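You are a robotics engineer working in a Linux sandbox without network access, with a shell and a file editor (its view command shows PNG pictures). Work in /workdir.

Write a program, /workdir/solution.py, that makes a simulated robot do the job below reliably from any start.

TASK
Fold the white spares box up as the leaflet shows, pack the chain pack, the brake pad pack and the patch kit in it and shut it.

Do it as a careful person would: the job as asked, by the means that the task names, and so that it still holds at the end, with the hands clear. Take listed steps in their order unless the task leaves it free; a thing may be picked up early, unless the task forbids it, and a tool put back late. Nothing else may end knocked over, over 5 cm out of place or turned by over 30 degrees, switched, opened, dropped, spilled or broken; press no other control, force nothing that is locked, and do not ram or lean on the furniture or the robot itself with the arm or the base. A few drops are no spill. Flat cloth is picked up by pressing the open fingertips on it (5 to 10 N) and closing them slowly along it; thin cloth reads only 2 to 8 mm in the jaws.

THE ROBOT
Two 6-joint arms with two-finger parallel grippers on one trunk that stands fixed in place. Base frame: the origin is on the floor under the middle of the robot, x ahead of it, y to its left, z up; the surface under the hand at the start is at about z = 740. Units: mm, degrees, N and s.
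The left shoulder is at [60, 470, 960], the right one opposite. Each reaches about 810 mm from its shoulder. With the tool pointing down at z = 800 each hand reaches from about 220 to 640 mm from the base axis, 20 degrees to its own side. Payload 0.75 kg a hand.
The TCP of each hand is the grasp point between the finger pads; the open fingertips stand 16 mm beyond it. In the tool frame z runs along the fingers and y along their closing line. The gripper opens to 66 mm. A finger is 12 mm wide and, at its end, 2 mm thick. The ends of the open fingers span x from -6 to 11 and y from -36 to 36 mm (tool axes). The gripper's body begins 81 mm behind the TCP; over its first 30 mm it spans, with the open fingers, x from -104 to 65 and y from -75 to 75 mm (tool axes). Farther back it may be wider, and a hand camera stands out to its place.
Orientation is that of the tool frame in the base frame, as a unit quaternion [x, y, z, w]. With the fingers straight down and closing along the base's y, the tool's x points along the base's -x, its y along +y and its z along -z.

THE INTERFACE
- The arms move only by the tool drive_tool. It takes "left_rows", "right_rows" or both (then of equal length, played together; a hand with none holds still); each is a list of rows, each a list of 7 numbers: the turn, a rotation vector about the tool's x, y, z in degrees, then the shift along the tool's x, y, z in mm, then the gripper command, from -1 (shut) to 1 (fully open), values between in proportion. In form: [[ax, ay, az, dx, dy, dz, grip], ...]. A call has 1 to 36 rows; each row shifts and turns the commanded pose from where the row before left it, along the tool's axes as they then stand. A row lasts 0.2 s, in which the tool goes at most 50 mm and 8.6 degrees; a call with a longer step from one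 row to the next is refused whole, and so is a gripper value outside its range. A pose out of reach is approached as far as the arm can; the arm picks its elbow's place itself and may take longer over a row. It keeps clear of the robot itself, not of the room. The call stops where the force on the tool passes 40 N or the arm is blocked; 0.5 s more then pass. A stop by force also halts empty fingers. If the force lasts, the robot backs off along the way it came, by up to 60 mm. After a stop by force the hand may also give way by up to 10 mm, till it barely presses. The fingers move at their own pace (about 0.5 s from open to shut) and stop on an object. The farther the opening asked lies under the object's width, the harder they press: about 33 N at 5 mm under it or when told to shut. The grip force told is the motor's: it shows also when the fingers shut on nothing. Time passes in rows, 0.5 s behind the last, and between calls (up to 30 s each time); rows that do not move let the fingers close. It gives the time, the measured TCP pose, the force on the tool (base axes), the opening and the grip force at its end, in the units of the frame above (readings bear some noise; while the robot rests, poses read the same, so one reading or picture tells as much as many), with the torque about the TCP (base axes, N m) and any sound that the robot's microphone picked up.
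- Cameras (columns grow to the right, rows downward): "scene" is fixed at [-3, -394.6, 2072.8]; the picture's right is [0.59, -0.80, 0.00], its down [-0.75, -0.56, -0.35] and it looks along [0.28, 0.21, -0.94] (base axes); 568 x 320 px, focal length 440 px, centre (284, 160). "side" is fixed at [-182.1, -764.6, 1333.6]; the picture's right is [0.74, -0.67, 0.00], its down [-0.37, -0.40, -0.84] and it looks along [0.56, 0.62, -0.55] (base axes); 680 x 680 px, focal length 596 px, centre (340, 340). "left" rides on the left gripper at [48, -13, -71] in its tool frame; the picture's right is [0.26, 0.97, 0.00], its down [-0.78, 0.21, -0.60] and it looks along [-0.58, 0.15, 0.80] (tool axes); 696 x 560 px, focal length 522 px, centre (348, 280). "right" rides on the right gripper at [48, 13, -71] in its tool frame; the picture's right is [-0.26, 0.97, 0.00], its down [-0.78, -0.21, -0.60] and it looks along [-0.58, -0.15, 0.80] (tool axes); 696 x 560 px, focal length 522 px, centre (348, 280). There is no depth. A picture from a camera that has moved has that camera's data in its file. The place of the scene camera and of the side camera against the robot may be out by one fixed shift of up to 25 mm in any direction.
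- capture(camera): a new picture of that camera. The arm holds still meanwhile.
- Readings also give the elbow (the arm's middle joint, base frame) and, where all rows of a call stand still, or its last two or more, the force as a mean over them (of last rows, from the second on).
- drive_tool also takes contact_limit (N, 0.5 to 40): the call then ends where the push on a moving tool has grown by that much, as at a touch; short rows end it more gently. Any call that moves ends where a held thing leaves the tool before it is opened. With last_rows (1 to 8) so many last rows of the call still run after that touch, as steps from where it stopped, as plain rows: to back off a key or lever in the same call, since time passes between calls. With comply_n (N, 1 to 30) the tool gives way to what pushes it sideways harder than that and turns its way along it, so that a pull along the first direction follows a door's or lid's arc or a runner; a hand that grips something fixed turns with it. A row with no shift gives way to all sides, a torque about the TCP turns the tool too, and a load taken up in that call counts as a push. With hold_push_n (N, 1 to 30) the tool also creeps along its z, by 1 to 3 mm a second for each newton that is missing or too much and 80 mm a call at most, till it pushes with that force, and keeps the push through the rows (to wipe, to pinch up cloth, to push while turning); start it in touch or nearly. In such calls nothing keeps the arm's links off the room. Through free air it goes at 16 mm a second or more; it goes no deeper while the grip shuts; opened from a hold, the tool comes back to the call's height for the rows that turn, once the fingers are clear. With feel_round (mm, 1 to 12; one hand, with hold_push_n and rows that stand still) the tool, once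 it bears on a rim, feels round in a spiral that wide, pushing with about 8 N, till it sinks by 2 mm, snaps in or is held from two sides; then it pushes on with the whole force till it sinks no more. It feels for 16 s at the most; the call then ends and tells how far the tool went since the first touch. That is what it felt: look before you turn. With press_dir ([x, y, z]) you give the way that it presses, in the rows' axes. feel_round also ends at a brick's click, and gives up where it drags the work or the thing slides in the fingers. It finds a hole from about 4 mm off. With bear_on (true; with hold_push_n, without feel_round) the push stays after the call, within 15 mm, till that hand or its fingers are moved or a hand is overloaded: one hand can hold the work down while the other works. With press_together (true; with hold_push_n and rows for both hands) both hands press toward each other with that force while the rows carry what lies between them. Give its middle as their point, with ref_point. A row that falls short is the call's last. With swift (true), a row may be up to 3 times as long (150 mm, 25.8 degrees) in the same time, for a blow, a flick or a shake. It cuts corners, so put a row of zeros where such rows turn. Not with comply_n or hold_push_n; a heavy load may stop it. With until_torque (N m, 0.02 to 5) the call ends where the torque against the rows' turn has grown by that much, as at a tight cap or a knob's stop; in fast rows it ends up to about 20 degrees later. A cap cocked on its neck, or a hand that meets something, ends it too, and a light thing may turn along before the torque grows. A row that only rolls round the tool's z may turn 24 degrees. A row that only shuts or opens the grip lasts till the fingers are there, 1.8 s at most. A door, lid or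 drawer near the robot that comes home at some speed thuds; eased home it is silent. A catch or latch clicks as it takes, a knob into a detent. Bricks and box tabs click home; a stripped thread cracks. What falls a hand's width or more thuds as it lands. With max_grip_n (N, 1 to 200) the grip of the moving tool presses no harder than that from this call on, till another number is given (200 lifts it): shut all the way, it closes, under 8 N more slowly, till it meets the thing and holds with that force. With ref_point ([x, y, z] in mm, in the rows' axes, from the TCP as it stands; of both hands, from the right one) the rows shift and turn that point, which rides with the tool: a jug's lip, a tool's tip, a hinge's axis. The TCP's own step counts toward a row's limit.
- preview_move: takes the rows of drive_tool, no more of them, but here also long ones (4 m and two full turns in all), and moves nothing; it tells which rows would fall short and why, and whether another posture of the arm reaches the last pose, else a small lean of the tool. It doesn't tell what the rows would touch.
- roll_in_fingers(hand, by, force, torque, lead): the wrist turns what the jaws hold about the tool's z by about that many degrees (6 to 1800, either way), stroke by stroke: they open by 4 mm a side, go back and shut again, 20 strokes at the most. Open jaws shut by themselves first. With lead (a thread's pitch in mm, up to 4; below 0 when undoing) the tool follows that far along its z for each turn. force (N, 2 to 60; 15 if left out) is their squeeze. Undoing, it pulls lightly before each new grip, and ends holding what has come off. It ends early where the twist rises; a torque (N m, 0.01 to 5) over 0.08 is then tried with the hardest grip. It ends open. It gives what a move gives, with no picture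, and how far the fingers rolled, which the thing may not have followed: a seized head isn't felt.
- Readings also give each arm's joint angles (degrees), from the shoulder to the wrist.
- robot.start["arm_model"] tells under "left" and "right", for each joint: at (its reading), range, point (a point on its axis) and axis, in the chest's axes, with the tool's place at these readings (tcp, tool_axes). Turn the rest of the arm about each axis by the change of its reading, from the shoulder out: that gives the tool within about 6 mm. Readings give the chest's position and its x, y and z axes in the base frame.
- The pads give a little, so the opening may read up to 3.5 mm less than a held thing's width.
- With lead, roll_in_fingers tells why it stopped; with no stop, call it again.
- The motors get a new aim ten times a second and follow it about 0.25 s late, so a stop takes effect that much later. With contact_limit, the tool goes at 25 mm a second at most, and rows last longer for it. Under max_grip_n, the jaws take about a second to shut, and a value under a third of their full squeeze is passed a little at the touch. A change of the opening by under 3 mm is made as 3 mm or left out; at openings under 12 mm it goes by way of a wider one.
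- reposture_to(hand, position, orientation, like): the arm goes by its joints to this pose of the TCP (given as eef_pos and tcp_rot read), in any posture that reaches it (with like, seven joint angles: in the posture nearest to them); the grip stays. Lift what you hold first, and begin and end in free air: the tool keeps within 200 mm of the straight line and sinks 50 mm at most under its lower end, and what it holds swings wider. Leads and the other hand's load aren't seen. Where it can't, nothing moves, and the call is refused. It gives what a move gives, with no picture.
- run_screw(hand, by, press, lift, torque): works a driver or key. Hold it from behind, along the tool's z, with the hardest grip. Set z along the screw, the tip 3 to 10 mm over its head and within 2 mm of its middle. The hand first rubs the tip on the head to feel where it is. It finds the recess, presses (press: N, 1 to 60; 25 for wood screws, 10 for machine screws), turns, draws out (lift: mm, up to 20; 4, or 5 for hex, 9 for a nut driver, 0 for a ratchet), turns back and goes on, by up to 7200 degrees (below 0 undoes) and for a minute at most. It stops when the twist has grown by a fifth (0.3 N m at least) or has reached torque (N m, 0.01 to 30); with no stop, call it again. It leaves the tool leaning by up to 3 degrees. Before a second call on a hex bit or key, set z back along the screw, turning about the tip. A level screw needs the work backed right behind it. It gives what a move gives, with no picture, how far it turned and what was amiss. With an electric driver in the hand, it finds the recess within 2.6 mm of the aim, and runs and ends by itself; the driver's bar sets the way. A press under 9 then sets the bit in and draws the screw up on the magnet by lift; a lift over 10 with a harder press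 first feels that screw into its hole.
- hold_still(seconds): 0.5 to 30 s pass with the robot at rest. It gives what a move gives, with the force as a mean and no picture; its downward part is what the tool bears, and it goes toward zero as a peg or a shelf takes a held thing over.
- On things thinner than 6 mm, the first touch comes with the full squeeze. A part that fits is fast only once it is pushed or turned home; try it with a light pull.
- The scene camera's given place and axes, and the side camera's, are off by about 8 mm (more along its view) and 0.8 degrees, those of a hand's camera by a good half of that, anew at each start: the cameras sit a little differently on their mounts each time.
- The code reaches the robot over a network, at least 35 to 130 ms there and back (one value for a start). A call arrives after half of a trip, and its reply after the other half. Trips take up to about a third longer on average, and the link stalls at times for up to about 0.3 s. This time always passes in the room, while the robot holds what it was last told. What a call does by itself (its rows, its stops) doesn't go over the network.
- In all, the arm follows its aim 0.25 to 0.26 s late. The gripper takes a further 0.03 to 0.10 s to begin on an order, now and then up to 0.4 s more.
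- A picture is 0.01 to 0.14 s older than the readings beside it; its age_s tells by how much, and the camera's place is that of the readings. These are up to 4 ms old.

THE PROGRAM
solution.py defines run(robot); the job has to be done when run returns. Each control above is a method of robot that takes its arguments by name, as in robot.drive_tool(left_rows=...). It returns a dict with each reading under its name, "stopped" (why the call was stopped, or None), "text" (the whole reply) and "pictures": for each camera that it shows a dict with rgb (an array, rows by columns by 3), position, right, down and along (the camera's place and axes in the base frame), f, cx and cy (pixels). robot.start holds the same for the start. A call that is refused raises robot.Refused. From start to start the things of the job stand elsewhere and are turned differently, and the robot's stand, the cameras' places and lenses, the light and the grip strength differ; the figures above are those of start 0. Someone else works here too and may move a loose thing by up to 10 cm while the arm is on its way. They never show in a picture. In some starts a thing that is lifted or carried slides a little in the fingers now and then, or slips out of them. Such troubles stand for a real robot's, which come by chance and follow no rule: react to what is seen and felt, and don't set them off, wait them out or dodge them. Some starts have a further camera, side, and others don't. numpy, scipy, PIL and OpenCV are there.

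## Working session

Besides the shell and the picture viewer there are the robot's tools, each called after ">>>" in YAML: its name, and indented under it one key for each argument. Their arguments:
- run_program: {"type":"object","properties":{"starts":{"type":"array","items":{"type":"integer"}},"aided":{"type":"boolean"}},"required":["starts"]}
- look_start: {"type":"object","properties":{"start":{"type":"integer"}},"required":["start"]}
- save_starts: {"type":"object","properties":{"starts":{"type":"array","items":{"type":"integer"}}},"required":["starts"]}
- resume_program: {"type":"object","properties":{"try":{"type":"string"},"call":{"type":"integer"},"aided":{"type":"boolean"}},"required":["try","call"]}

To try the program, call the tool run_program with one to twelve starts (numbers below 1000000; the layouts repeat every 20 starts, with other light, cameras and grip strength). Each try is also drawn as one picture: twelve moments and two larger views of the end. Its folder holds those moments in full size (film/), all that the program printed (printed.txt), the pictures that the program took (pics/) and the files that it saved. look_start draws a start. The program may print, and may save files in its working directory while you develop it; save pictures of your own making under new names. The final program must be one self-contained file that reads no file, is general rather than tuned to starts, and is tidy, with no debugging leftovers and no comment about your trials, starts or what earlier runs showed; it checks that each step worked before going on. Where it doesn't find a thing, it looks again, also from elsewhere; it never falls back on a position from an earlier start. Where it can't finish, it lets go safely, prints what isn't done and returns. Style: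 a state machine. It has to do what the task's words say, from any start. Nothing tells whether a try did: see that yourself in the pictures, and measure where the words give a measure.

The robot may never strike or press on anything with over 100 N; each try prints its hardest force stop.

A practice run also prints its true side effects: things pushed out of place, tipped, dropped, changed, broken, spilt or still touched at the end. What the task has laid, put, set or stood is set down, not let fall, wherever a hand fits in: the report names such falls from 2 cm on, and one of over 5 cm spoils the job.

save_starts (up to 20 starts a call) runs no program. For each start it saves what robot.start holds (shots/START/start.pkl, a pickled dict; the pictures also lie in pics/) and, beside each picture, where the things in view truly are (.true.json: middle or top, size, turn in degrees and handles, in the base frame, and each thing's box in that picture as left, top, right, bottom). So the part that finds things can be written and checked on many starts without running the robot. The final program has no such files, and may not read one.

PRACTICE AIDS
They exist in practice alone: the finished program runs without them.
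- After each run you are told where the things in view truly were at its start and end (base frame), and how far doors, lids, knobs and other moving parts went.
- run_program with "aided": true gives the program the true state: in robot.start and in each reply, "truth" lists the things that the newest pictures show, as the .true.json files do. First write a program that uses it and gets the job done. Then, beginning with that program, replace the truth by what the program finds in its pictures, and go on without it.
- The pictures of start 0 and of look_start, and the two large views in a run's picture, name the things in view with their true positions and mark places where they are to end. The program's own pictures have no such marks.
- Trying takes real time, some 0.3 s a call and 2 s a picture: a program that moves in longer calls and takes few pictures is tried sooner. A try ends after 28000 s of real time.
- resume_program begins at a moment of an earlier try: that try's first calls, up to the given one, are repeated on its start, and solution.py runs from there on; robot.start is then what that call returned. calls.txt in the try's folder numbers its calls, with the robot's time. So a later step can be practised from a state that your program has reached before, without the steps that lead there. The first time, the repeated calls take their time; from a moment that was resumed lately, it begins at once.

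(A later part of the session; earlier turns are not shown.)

View /workdir/tmp/m.png

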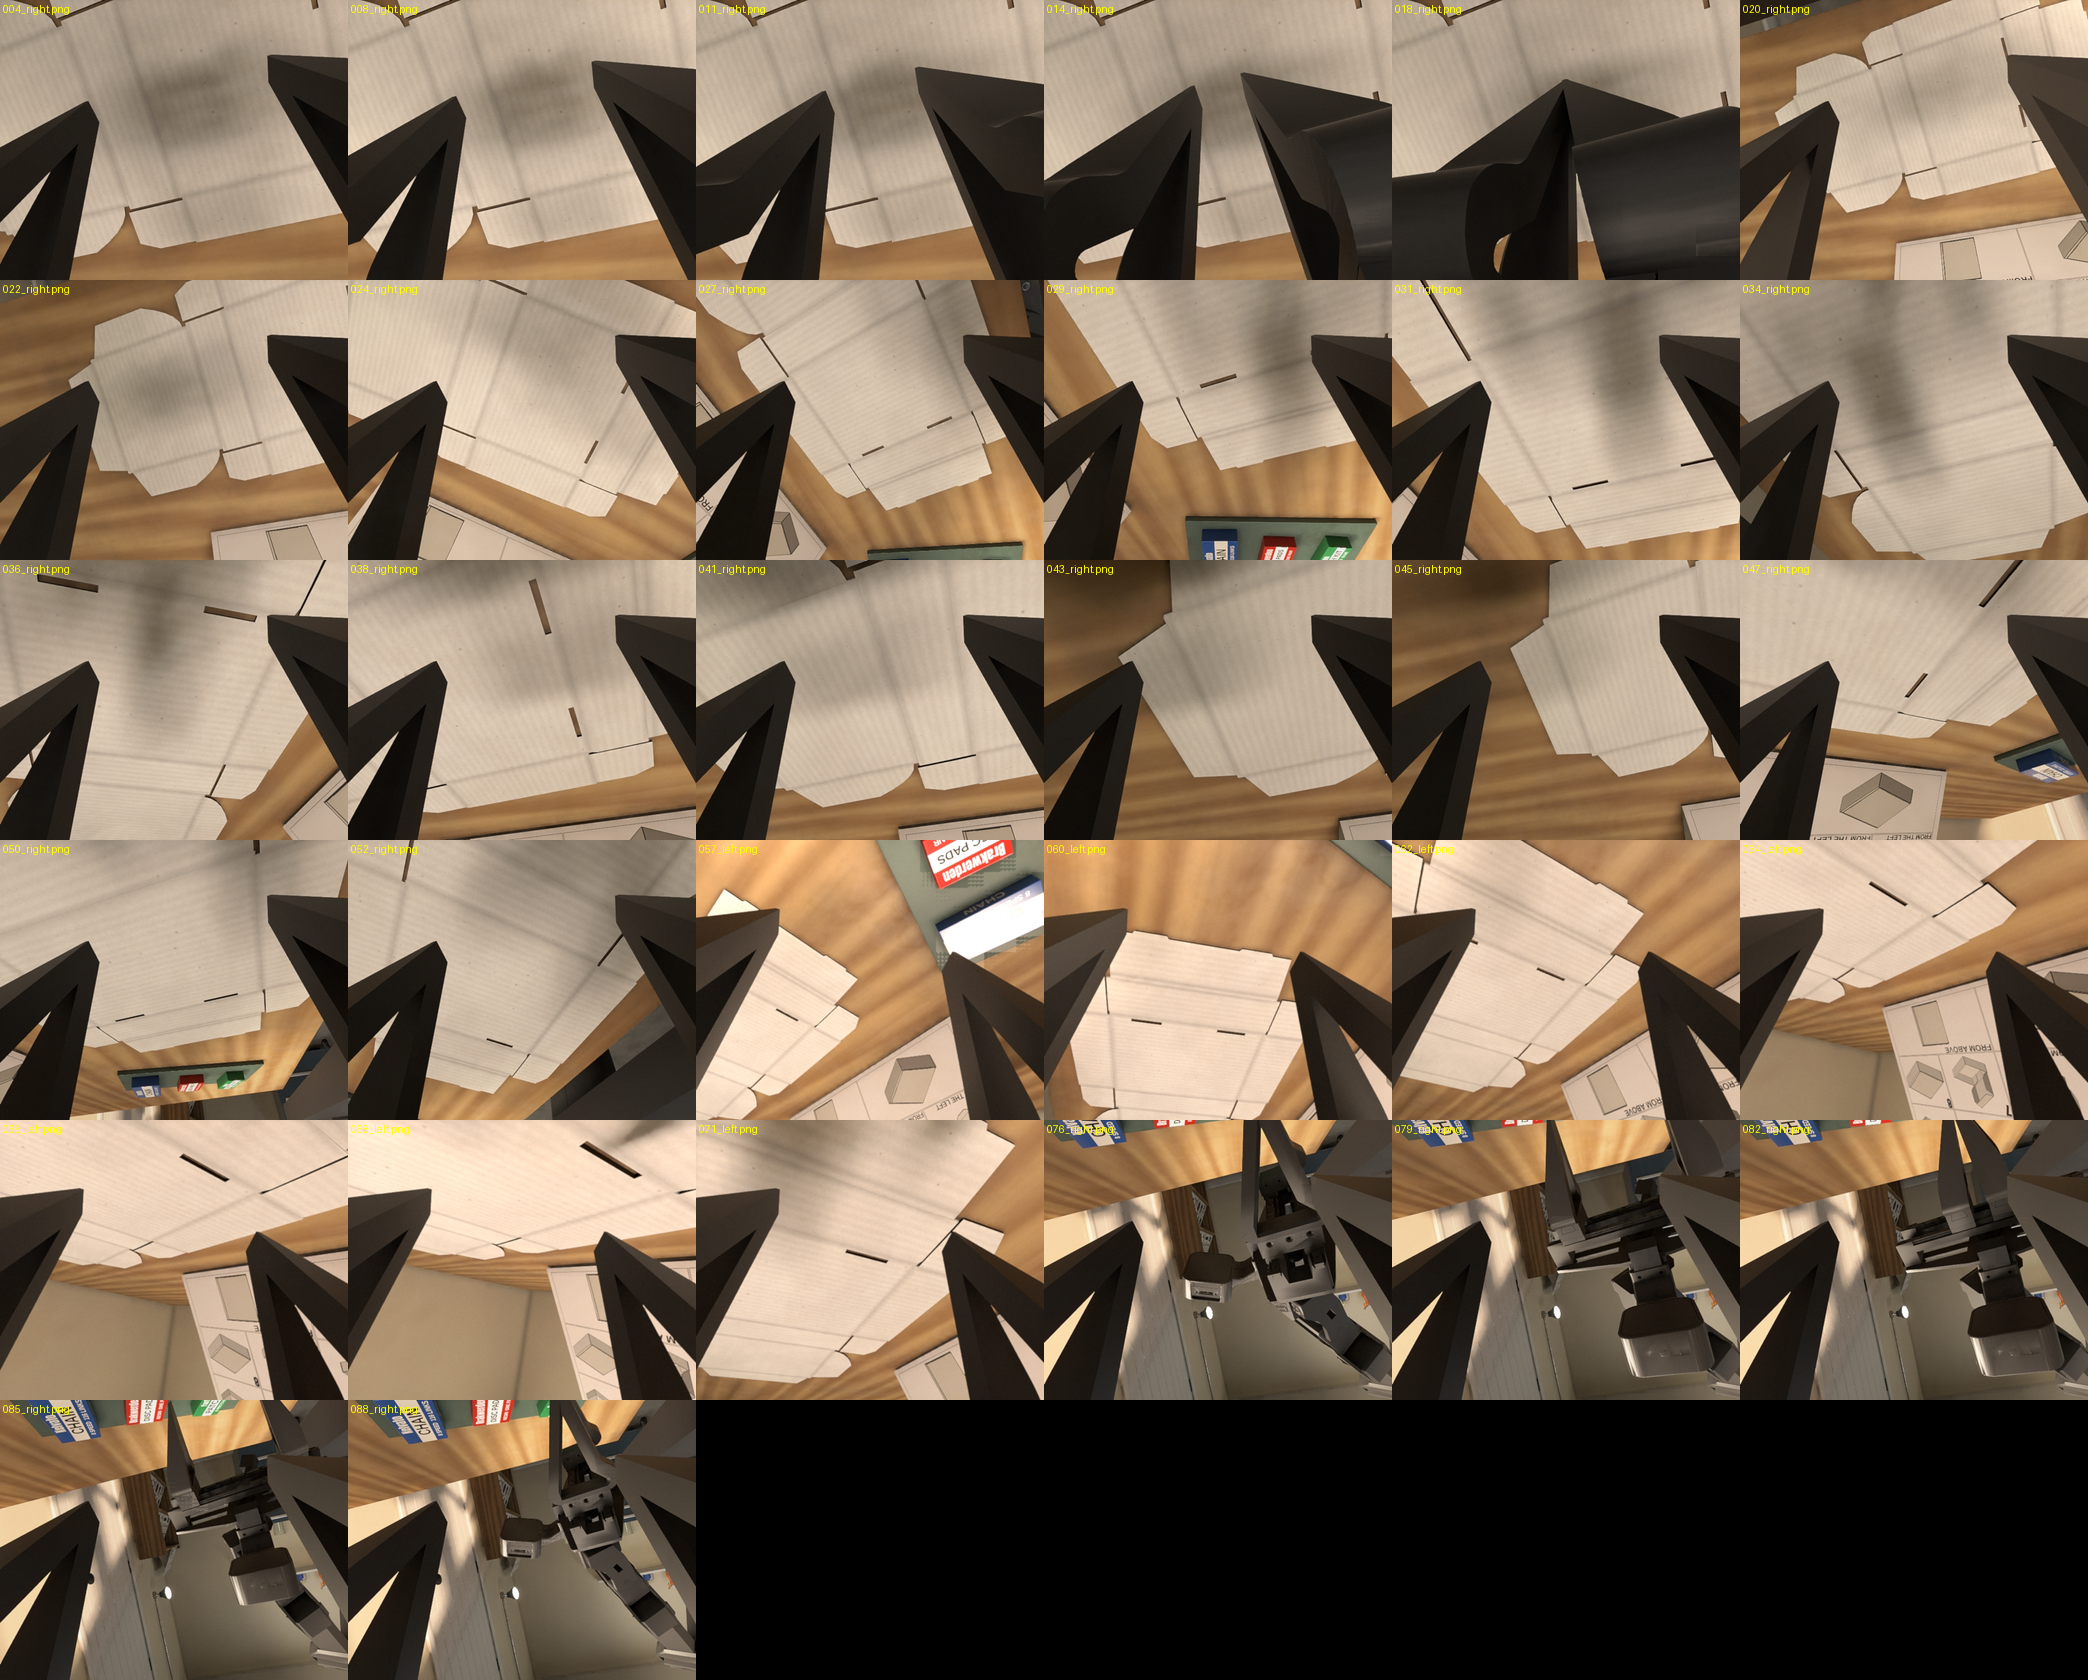

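```bash
cd /workdir/dev && cat > util.py <<'E'
import numpy as np, cv2, json, pickle
from PIL import Image
from scipy.spatial.transform import Rotation as Rot
def loadpic(path):
    d=json.load(open(path[:-4]+'.json')); d['rgb']=np.array(Image.open(path).convert('RGB')); return d
def camRT(p):
    R=np.column_stack([p['right'],p['down'],p['along']]); u,_,v=np.linalg.svd(R); return u@v,np.array(p['position'],float)
def proj(p,X,RT=None):
    R,t=RT or camRT(p); c=(X-t)@R
    return np.stack([p['cx']+p['f']*c[...,0]/c[...,2],p['cy']+p['f']*c[...,1]/c[...,2]],-1)
def rect(p,o,yaw,ur,vr,s=2,z=743,RT=None):
    u=np.arange(ur[0],ur[1],1/s); v=np.arange(vr[0],vr[1],1/s)
    V,U=np.meshgrid(v[::-1],u[::-1])
    c,sn=np.cos(np.radians(yaw)),np.sin(np.radians(yaw))
    X=np.stack([o[0]+c*U-sn*V,o[1]+sn*U+c*V,np.full(U.shape,float(z))],-1)
    q=proj(p,X,RT).astype(np.float32)-0.5
    return cv2.remap(p['rgb'],q[...,0],q[...,1],cv2.INTER_CUBIC)
E
python3 - <<'E'
import sys; sys.path.insert(0,'/workdir/dev')
from util import *
ims=[]
for f in ['002_start0/pics/030_side.png','002_start0/pics/029_scene.png','003_start0/pics/020_right.png','003_start0/pics/022_right.png','003_start0/pics/027_right.png','003_start0/pics/060_left.png']:
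    p=loadpic('/workdir/runs/'+f)
    im=rect(p,(374,-262),4.2,(-180,180),(-360,220),1.7)
    for u in(-150,-96.5,0,96.5,150): cv2.line(im,(0,int((180-u)*1.7)),(2000,int((180-u)*1.7)),(255,0,0),1)
    for v in(193,141.5,134.5,81.5,-81.5,-134.5,-288.5): cv2.line(im,(int((220-v)*1.7),0),(int((220-v)*1.7),2000),(255,0,0),1)
    ims.append(im)
Image.fromarray(np.vstack([np.hstack(ims[i:i+2]) for i in(0,2,4)])).save('/workdir/tmp/m.png')
E
```

```text
(no output)
```

View /workdir/tmp/m.png

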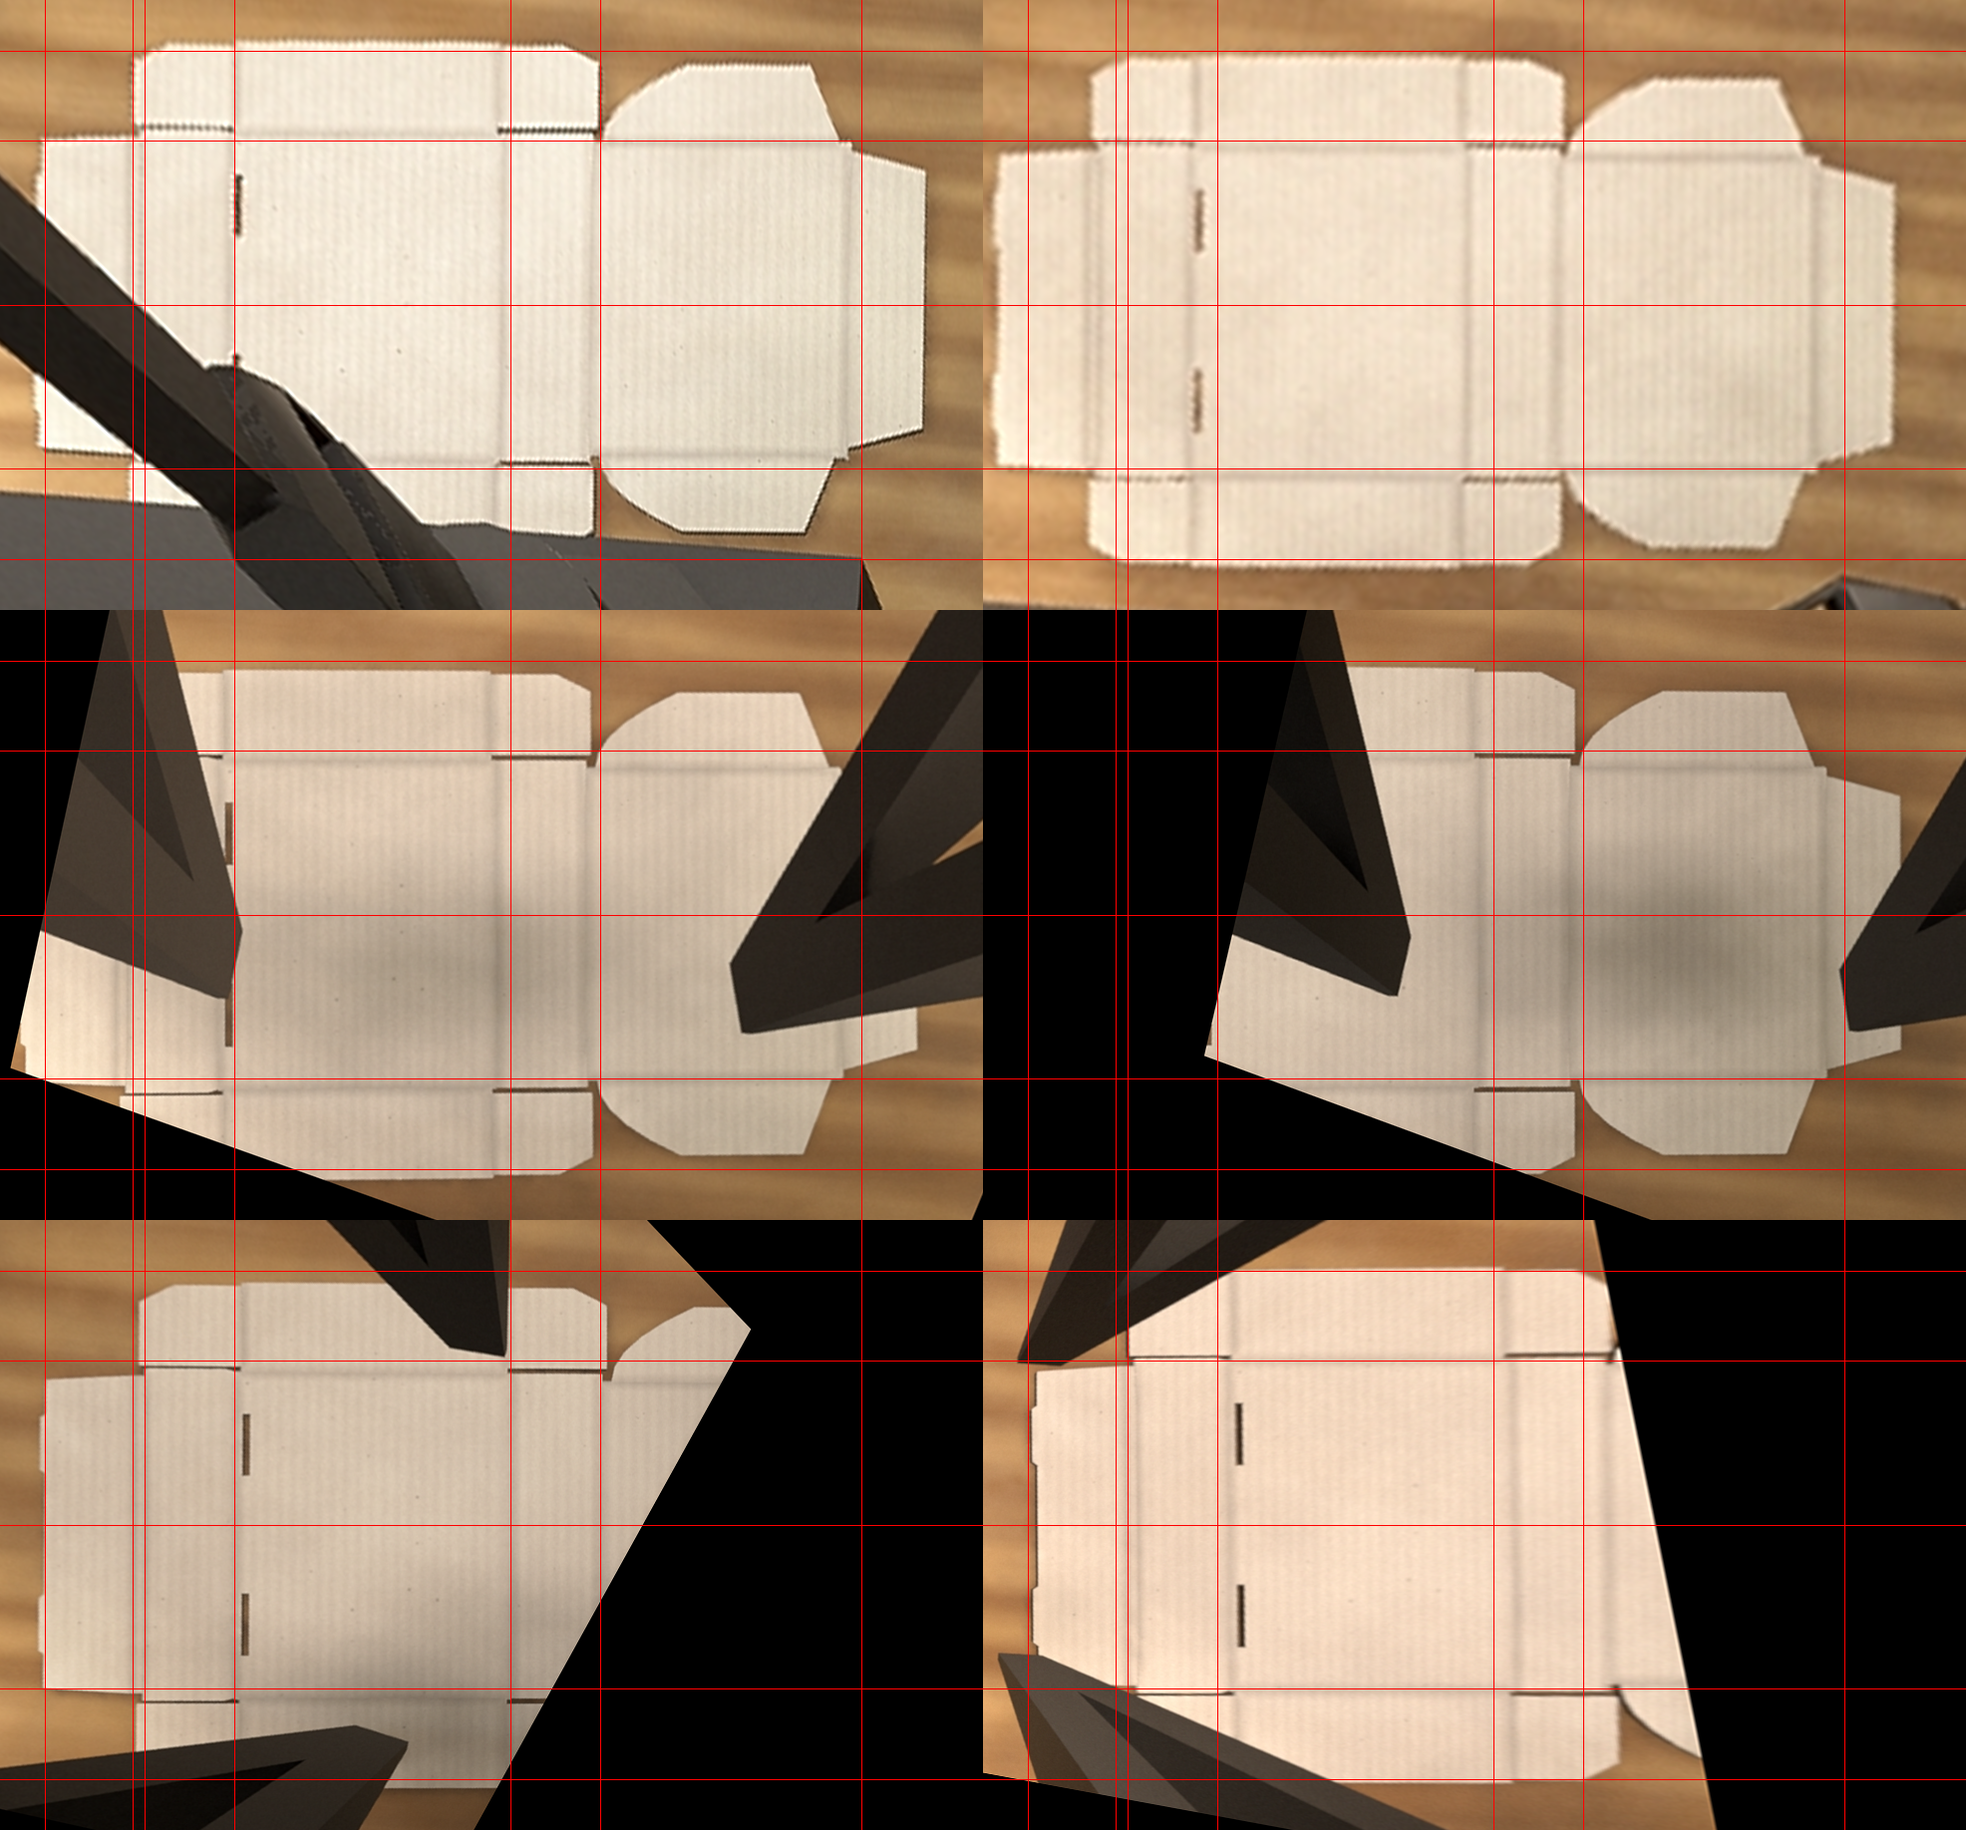

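```bash
cd /workdir/dev && cat > fitblank.py <<'E'
from util import *
from scipy.optimize import least_squares
from scipy.ndimage import map_coordinates
import sys
log=pickle.load(open('/workdir/runs/003_start0/log.pkl','rb'))
log=[l for i,l in enumerate(log) if i==0 or 5<=i<=26]
TH=2.6
P0=dict(iv=193.5,tv=196.5,t0=35,t1=71,iu=91,iu2=94.5,fu=96.5,eu0=98.5,ev=136.5,ec=139,ecv=117,eu1=148.5,su=150,lu=92,wu=136,wv0=188,wv1=261,wv2=278,lv=285,f0=87,f1=76,fv=329,
  w1u=101,w2u=113,w3u=125,s0=35,s1=71,sv0=73,sv1=77.5)
def segs(P):
    g=lambda k:P[k]
    half=[(0,g('iv')),(g('t0'),g('iv')),None,(g('t0')+3,g('tv')),(g('t1')-3,g('tv')),None,(g('t1'),g('iv')),(g('iu'),g('iv')),(g('iu2'),141.5),None,
      (g('eu0'),g('ev')),(g('ec'),g('ev')),(g('eu1'),g('ecv')),(g('eu1'),78),None,(g('su'),78),(g('su'),-78),None,(g('eu1'),-78),(g('eu1'),-g('ecv')),(g('ec'),-g('ev')),(g('eu0'),-g('ev')),None,
      (g('w1u'),-143),(g('w2u'),-153),(g('w3u'),-168),(g('wu'),-g('wv0')),(g('wu'),-g('wv1')),(g('lu'),-g('wv2')),None,(g('f0'),-g('lv')),(g('f1'),-g('fv')),(0,-g('fv')),None,
      (g('s0'),g('sv0')),(g('s1'),g('sv0')),(g('s1'),g('sv1')),(g('s0'),g('sv1')),(g('s0'),g('sv0'))]
    S=[]
    for a,b in zip(half[:-1],half[1:]):
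        if a and b: S.append((a,b)); S.append(((-b[0],b[1]),(-a[0],a[1])))
    return np.array(S,float)   # clockwise seen from above: card on the right
S0=segs(P0)
idx=[];ts=[]
for i,(a,b) in enumerate(S0):
    L=np.linalg.norm(b-a); n=max(1,int(L/4))
    m=min(2/L,.5)
    for t in np.linspace(m,1-m,n): idx.append(i);ts.append(t)
idx=np.array(idx);ts=np.array(ts)
yaw=np.radians(4.2); Rb=Rot.from_euler('z',yaw).as_matrix(); ob=np.array([374,-262.4,740])
def pts(P):
    S=segs(P); a=S[idx,0];b=S[idx,1]; X=a+(b-a)*ts[:,None]; T=(b-a)/np.linalg.norm(b-a,axis=1)[:,None]
    N=np.column_stack([-T[:,1],T[:,0],0*ts])
    return np.column_stack([X,np.full(len(X),TH)])@Rb.T+ob,np.column_stack([T,0*ts])@Rb.T,N@Rb.T
def pose(l,x):
    R,t=camRT(l['pic']); return Rot.from_rotvec(x[:3],degrees=True).as_matrix()@R,t+x[3:]
def measure(l,x,P,rng):
    p=l['pic']; RT=pose(l,x); X,T,N=pts(P)
    q=proj(p,X,RT); tq=proj(p,X+T,RT)-q; tq/=np.linalg.norm(tq,axis=1)[:,None]; n=np.column_stack([-tq[:,1],tq[:,0]])
    n*=np.sign(((proj(p,X+N,RT)-q)*n).sum(1))[:,None]
    s=np.arange(-rng,rng+.01,.5); Q=q[:,None]+n[:,None]*s[None,:,None]-.5
    im=cv2.GaussianBlur(p['rgb'].astype(np.float32),(0,0),.7); B=im[...,2]
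    v=map_coordinates(B,[Q[...,1],Q[...,0]],order=1,cval=np.nan)
    g=-(v[:,2:]-v[:,:-2]); g=np.nan_to_num(g,nan=-99); k=g.argmax(1); kk=np.clip(k,1,g.shape[1]-2); r=np.arange(len(k))
    off=.5*(g[r,kk-1]-g[r,kk+1])/(g[r,kk-1]-2*g[r,kk]+g[r,kk+1]-1e-9)
    d=s[1:-1][kk]+.5*off
    mask=cv2.dilate(cv2.morphologyEx((im.max(2)<85).astype(np.uint8),cv2.MORPH_OPEN,np.ones((9,9))),np.ones((13,13)))
    e=q+n*d[:,None]
    ok=(g.max(1)>10)&(k==kk)&np.isfinite(v).all(1)&(map_coordinates(mask,[e[:,1],e[:,0]],order=0,cval=1)==0)&(((X-RT[1])@RT[0])[:,2]>30)
    return ok,e,n
xs=np.zeros((len(log),6)); P=dict(P0); keys=list(P0)
for rng in (30,20,10,5,3):
    for i,l in enumerate(log):
        ok,e,n=measure(l,xs[i],P,rng); X=pts(P)[0][ok]
        f=lambda x:np.r_[((proj(l['pic'],X,pose(l,x))-e[ok])*n[ok]).sum(1),x[:3]/2,x[3:]/8]
        xs[i]=least_squares(f,xs[i],loss='cauchy',f_scale=rng/4).x
fixed=dict(su=150,iv=193.5)
for it in range(3):
    M=[measure(l,x,P,3) for l,x in zip(log,xs)]
    def f(z):
        Pz=dict(zip(keys,z[:len(keys)])); X=pts(Pz)[0]; r=[]
        for l,x,(ok,e,n) in zip(log,z[len(keys):].reshape(-1,6),M):
            r+= [((proj(l['pic'],X[ok],pose(l,x))-e[ok])*n[ok]).sum(1),x[:3]/10,x[3:]/30]
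        r.append([(Pz[k]-v)*20 for k,v in fixed.items()])
        return np.concatenate(r)
    o=least_squares(f,np.r_[[P[k] for k in keys],xs.ravel()],loss='soft_l1',f_scale=.5,max_nfev=12)
    P=dict(zip(keys,o.x[:len(keys)])); xs=o.x[len(keys):].reshape(-1,6)
    print(np.median(abs(o.fun)))
print({k:round(float(v),1) for k,v in P.items()})
np.set_printoptions(suppress=True,precision=1,linewidth=200)
for l,x,m in zip(log,xs,M):
    h=l['cam']; tcp=np.array(l['state'][h+'_eef_pos']); c=np.array(l['pic']['position'])
    dt=Rot.from_rotvec(x[:3],degrees=True).apply(tcp-c)+c+x[3:]-tcp
    Rt=Rot.from_quat(l['state'][h+'_tcp_rot'])
    print(h,m[0].sum(),tcp,'rot',x[:3],'dtcp',dt,'| tool',Rt.inv().apply(x[:3]),Rt.inv().apply(dt))
pickle.dump((P,xs),open('/workdir/tmp/fit0.pkl','wb'))
ims=[]
for i in (1,2,4,5,16,17):
    im=rect(log[i]['pic'],ob,4.2,(-160,160),(-340,210),1.8,740+TH,pose(log[i],xs[i]))
    for a,b in segs(P): cv2.line(im,*[(int((210-c[1])*1.8),int((160-c[0])*1.8)) for c in(a,b)],(255,0,0),1)
    ims.append(im)
Image.fromarray(np.vstack([np.hstack(ims[i:i+2]) for i in(0,2,4)])).save('/workdir/tmp/m.png')
E
time python3 fitblank.py
```

```text
0.0971537527261144
0.08524599107017378
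0.0869759170356125
{'iv': 193.5, 'tv': 196.4, 't0': 161.9, 't1': 171.7, 'iu': 91.2, 'iu2': 94.1, 'fu': 16137.0, 'eu0': 221.7, 'ev': 177.6, 'ec': 118.7, 'ecv': 118.6, 'eu1': 148.1, 'su': 150.0, 'lu': -183.5, 'wu': 137.6, 'wv0': 190.6, 'wv1': 264.3, 'wv2': 390.6, 'lv': 486.2, 'f0': 36.4, 'f1': 133.1, 'fv': 333.6, 'w1u': 102.0, 'w2u': 114.8, 'w3u': 125.7, 's0': 35.0, 's1': 71.5, 'sv0': 73.4, 'sv1': 77.7}
right 78 [ 378.7 -298.2  901.7] rot [-0.9 -0.6  0.4] dtcp [ 2.5 -1.8 -0.1] | tool [ 1.  -0.6 -0. ] [-2.3 -1.8 -1. ]
right 202 [ 377.9 -298.5 1093. ] rot [-1.2 -0.6 -0.2] dtcp [ 2.3 -1.5 -0.3] | tool [ 0.9 -0.6  0.7] [-2.1 -1.5 -0.9]
right 118 [ 382.1 -397.7 1041.7] rot [-1.3 -0.5  0. ] dtcp [ 2.7 -2.3  0.5] | tool [ 1.1 -0.5  0.6] [-2.1 -2.3 -1.8]
right 124 [ 331.9 -298.9  993.6] rot [-0.6 -0.7  0.1] dtcp [4.2 0.6 1.6] | tool [ 1.  -0.2  0.2] [-2.9 -2.2 -2.8]
right 151 [ 331.1 -347.8  994.4] rot [-0.6 -0.4  0.1] dtcp [4.2 2.8 2.3] | tool [ 0.5  0.5 -0. ] [-3.1 -3.6 -2.8]
right 71 [ 399.4 -253.5  896.5] rot [-0.5 -0.2  0.5] dtcp [2.6 4.3 1.8] | tool [ 0.3  0.5 -0.5] [-4.4 -2.5 -1.9]
right 89 [ 402.3 -346.   843.9] rot [-0.5 -0.   0.6] dtcp [3.3 4.3 1.2] | tool [ 0.   0.6 -0.6] [-4.3 -3.3 -1.2]
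right 62 [ 380.4 -252.1  846.3] rot [-0.9 -0.6  0.6] dtcp [-2.5 -0.1  1.2] | tool [-0.6 -0.8 -0.6] [-0.1 -2.5 -1.2]
right 72 [ 381.1 -181.9  846.8] rot [-0.6 -1.   0.5] dtcp [-2.3 -0.6  1. ] | tool [-0.6 -1.1 -0.5] [ 0.6 -2.2 -1. ]
right 107 [ 304.5 -200.4  842.3] rot [-0.2 -1.   0.6] dtcp [2.2 0.6 0.5] | tool [ 0.2 -1.  -0.6] [-2.2  0.6 -0.5]
right 64 [ 301.7 -396.4  844. ] rot [-0.5 -0.2  0.7] dtcp [ 4.6 -1.9  1.7] | tool [ 0.5 -0.2 -0.7] [-4.7 -1.9 -1.7]
right 63 [ 297.3 -515.   844. ] rot [-0.8  0.   0.6] dtcp [ 3.9 -3.5  2.2] | tool [ 0.8  0.  -0.6] [-4.  -3.5 -2.2]
right 78 [ 296.3 -518.2  939.2] rot [-1.1  0.1  0.3] dtcp [ 3.8 -4.4  2.8] | tool [ 1.1  0.1 -0.1] [-3.3 -4.3 -3.5]
right 70 [ 329.2 -252.2  826.4] rot [ 0.1 -0.1  0.9] dtcp [2.1 3.7 2.3] | tool [-0.3 -0.2 -0.9] [-4.6  1.1 -0.7]
right 89 [ 329.1 -375.2  826.9] rot [-0.5  0.3  1. ] dtcp [2.4 3.4 1.5] | tool [-0.6  0.5 -0.8] [-3.7 -2.4 -0.2]
right 98 [ 397.8 -400.1  895.3] rot [-1.   0.1  0.6] dtcp [1.5 5.2 2.1] | tool [-0.7  0.6 -0.6] [-2.7 -4.7 -2. ]
left 146 [350.3  52.9 952.3] rot [ 0.9 -0.4 -0.2] dtcp [-2.2  3.5  0.5] | tool [-0.8  0.5  0.2] [ 4.1 -0.2 -0.5]
left 149 [351.2   2.6 901.8] rot [ 0.7 -0.3 -0.2] dtcp [-0.4  3.6  0. ] | tool [-0.3  0.7  0.1] [ 3.6 -0.4 -0. ]
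left 178 [352.4 -46.6 901.6] rot [ 0.9 -0.5 -0.2] dtcp [-1.1  4.2 -0.9] | tool [-0.7  0.7  0.3] [4.5 0.4 0.2]
left 133 [384.7 -98.9 857.8] rot [ 1.  -0.5 -0.1] dtcp [-1.6  4.1 -2.8] | tool [-0.8  0.7  0.5] [5.2 0.7 0.3]
left 121 [ 380.3 -146.6  819.7] rot [ 0.9 -0.6 -0. ] dtcp [-1.2  3.7 -3.8] | tool [-0.7  0.6  0.6] [5.4 0.5 0.5]
left 105 [ 381.7 -188.1  799.3] rot [ 0.9 -0.6 -0. ] dtcp [-1.2  3.5 -4.8] | tool [-0.7  0.6  0.7] [6.  0.4 0.9]
left 158 [ 377.3 -100.9  824.5] rot [ 0.8 -0.5 -0.1] dtcp [-1.4  5.2 -1.2] | tool [-0.6  0.7  0.3] [ 5.5 -0.2 -0.2]
real	0m12.797s
user	0m16.544s
sys	0m0.433s
```

```bash
cd /workdir/dev && sed -i 's|r.append(\[(Pz\[k\]-v)\*20 for k,v in fixed.items()\])|r.append([(Pz[k]-v)*20 for k,v in fixed.items()]); r.append([(Pz[k]-P0[k])*.15 for k in keys])|' fitblank.py && python3 fitblank.py | head -4; python3 - <<'E'
import sys; sys.path.insert(0,'/workdir/dev')
from util import *
log=pickle.load(open('/workdir/runs/003_start0/log.pkl','rb'))
print([l['state']['right_finger_gap'] for l in log[:5]])
import json,glob
# hinge places in the box frame, averaged over starts
from collections import defaultdict
D=defaultdict(list)
for i in range(20):
    T={}
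    for f in glob.glob(f'/workdir/shots/{i}/pics/*.true.json'):
        for t in json.load(open(f))['things']: T[t['name']]=t
    b=T['white spares box']; R=Rot.from_euler('z',b['yaw']+180,degrees=True)
    for n,t in T.items():
        if 'pivot' in t:
            D[n[17:]].append(np.r_[R.inv().apply(np.array(t['pivot'])-b['centre'])[:2],R.inv().apply(np.array(t['centre'])-b['centre'])[:2]])
for n,v in D.items(): print(n,len(v),np.mean(v,0).round(1))
for l in log:
    for t in l['truth']:
        if 'flap' in t['name']: x=t
print(x)
E
```

```text
0.09775890577965937
0.08689761824276812
0.08413307773872195
{'iv': 193.5, 'tv': 196.4, 't0': 35.0, 't1': 71.0, 'iu': 91.4, 'iu2': 94.2, 'fu': 96.5, 'eu0': 98.5, 'ev': 139.0, 'ec': 138.2, 'ecv': 118.8, 'eu1': 148.3, 'su': 150.2, 'lu': 93.1, 'wu': 137.7, 'wv0': 191.0, 'wv1': 264.8, 'wv2': 282.3, 'lv': 285.4, 'f0': 88.8, 'f1': 76.0, 'fv': 334.1, 'w1u': 101.4, 'w2u': 114.4, 'w3u': 125.5, 's0': 35.1, 's1': 71.6, 'sv0': 73.3, 'sv1': 77.6}
[66.1, 50.0, 32.9, 17.1, 0.0]
front wall 20 [-1.000e-01  8.160e+01  0.000e+00  1.084e+02]
left side 19 [9.640e+01 1.000e-01 1.232e+02 1.000e-01]
back wall 20 [-0.000e+00 -8.150e+01 -1.000e-01 -1.083e+02]
right side 19 [-9.660e+01  0.000e+00 -1.232e+02  1.000e-01]
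wall top 18 [  0.  134.8  -0.  138.2]
inner wall 17 [-0.000e+00  1.414e+02  1.000e-01  1.676e+02]
left front ear 18 [123.8  78.2 123.  107.7]
left back ear 17 [ 123.8  -78.3  122.9 -107.5]
right front ear 18 [-123.8   78.1 -123.   107.4]
right back ear 18 [-123.9  -78.1 -123.1 -107.4]
right lid wing 5 [ -92.  -211.5 -112.1 -214.7]
lid 7 [ 1.000e-01 -1.345e+02  1.000e-01 -2.113e+02]
left lid wing 2 [  92.8 -210.8  113.5 -214.5]
{'name': 'white spares box lid flap', 'centre': [395.0, -571.0, 741.0], 'handles': [[396.0, -586.0, 741.0]], 'moves': 'turns', 'axis': [-1.0, -0.07, 0.0], 'pivot': [394.0, -549.0, 741.0], 'now': 0.0, 'shut_open': [90.0, 0.0]}
```

View /workdir/tmp/m.png

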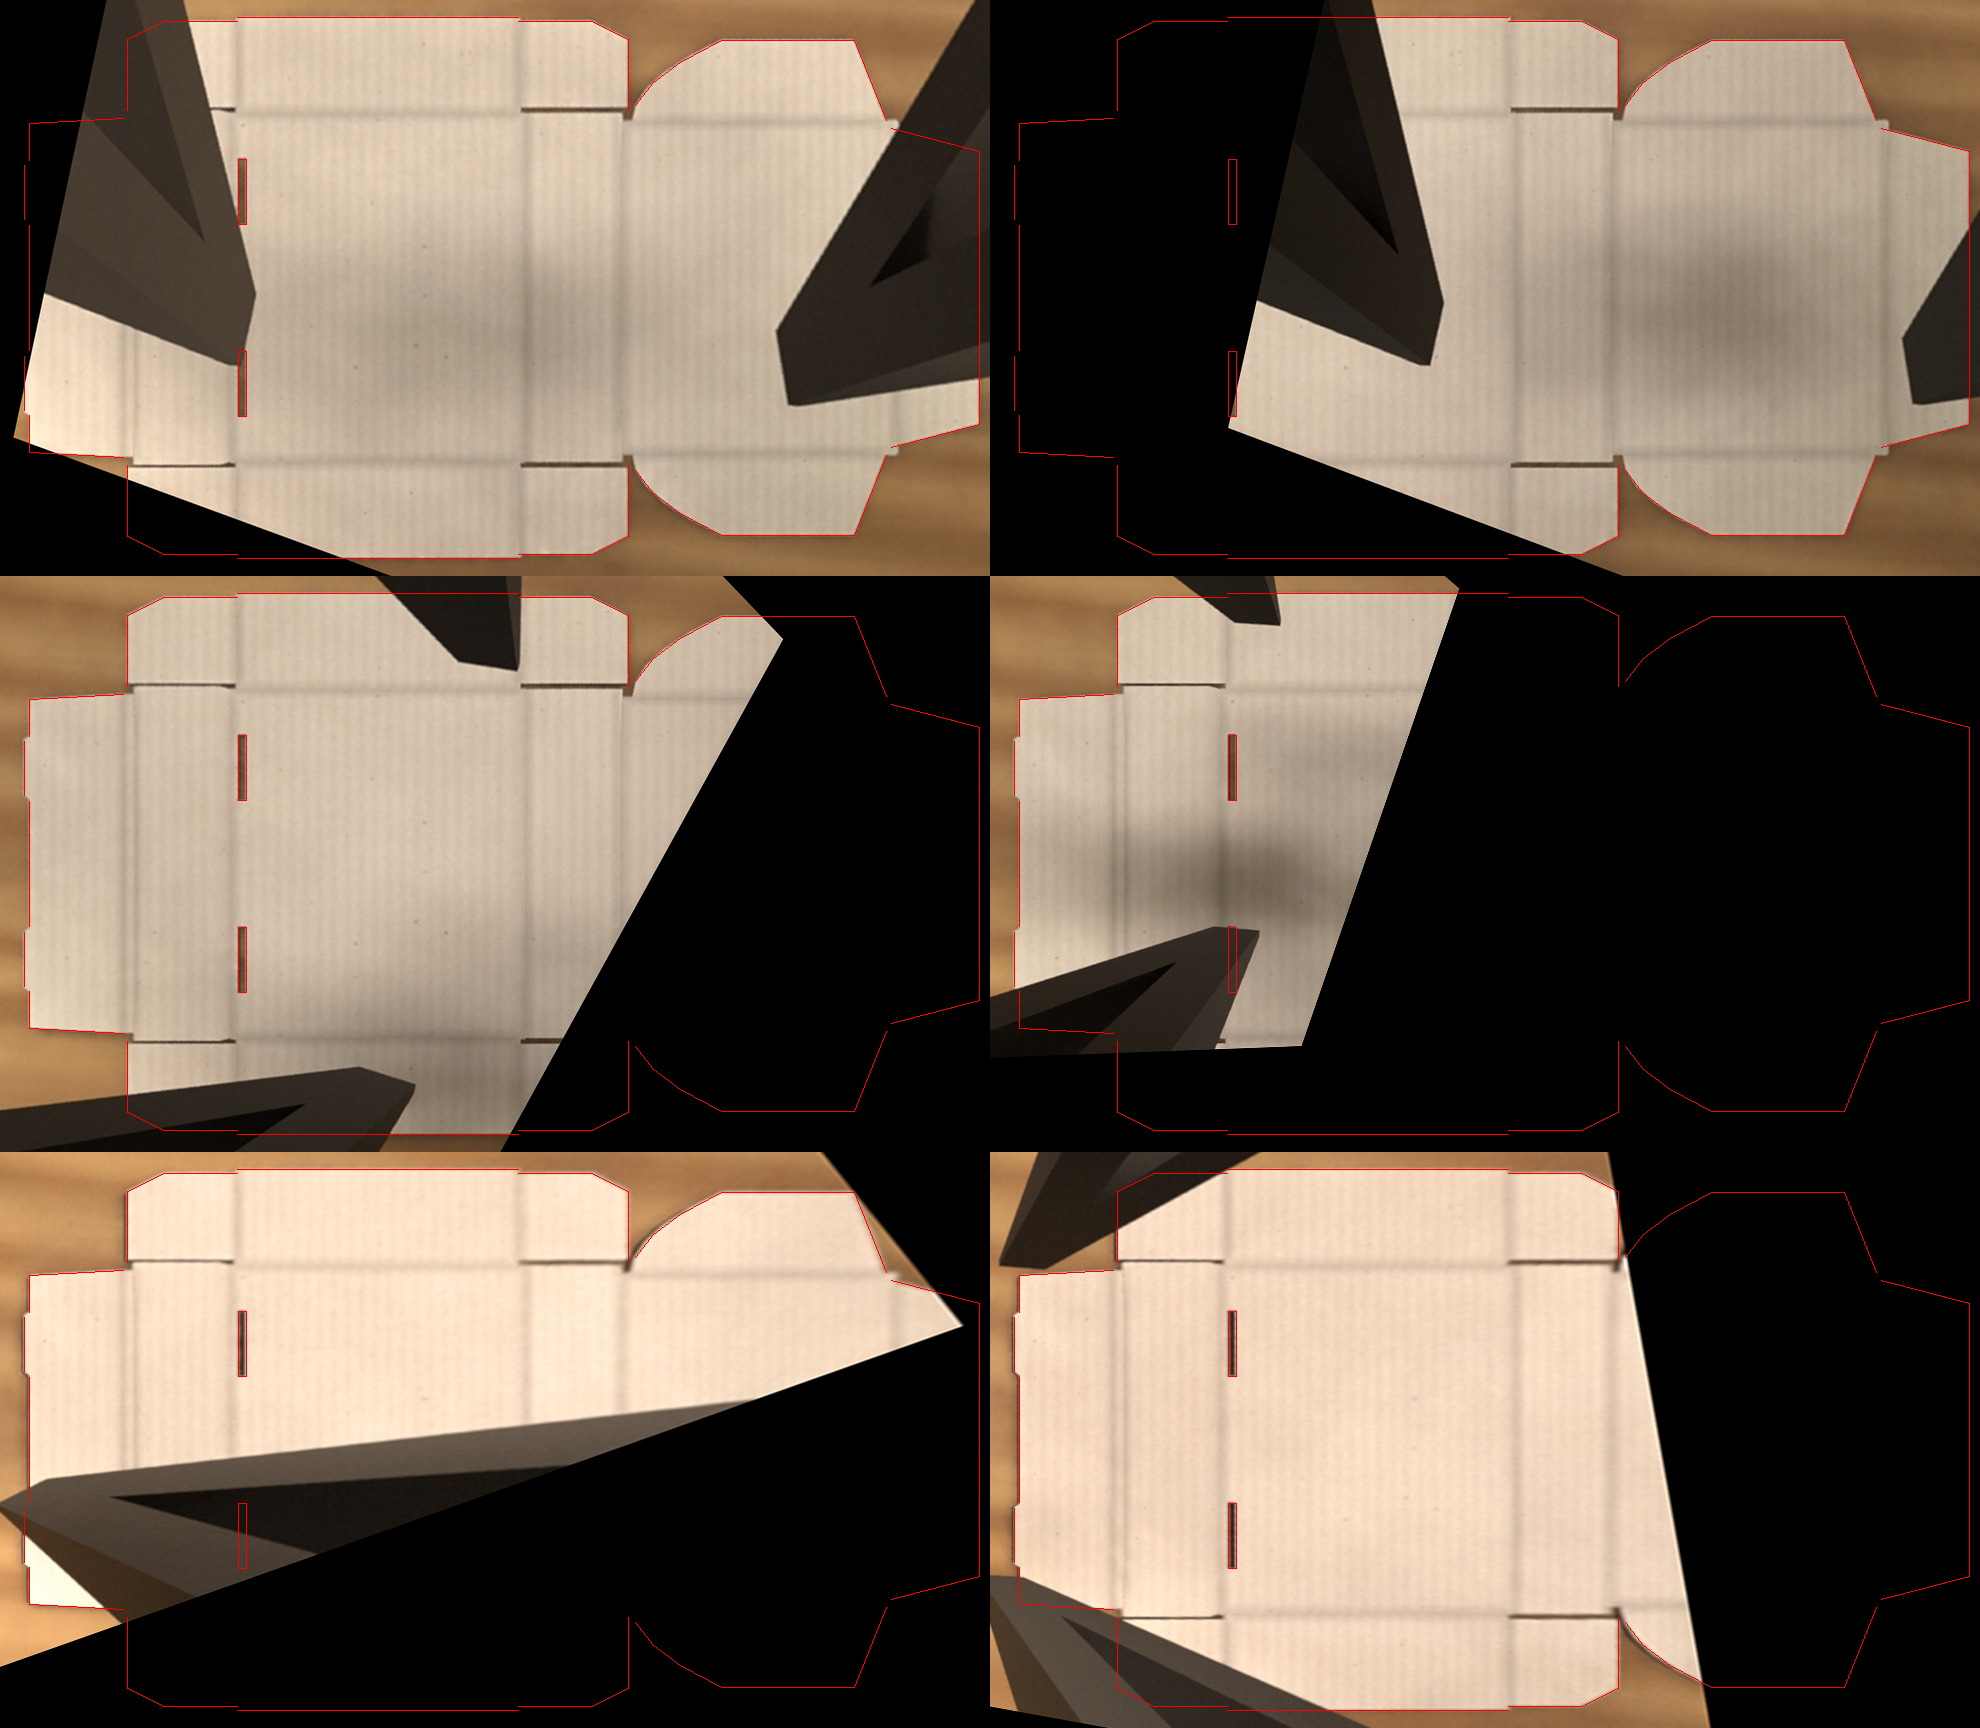

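```bash
cd /workdir/runs/003_start0/pics; python3 - <<'E'
from PIL import Image
import numpy as np
def g(f): 
    a=np.array(Image.open(f).convert('RGB'))/255.; return Image.fromarray((a**.55*255).astype(np.uint8))
W=Image.new('RGB',(696*3,1120))
for k,f in enumerate(['004','011','018','076','085','088']): W.paste(g(f+'_right.png'),((k%3)*696,(k//3)*560))
W.save('/workdir/tmp/m.png')
E
```

```text
(no output)
```

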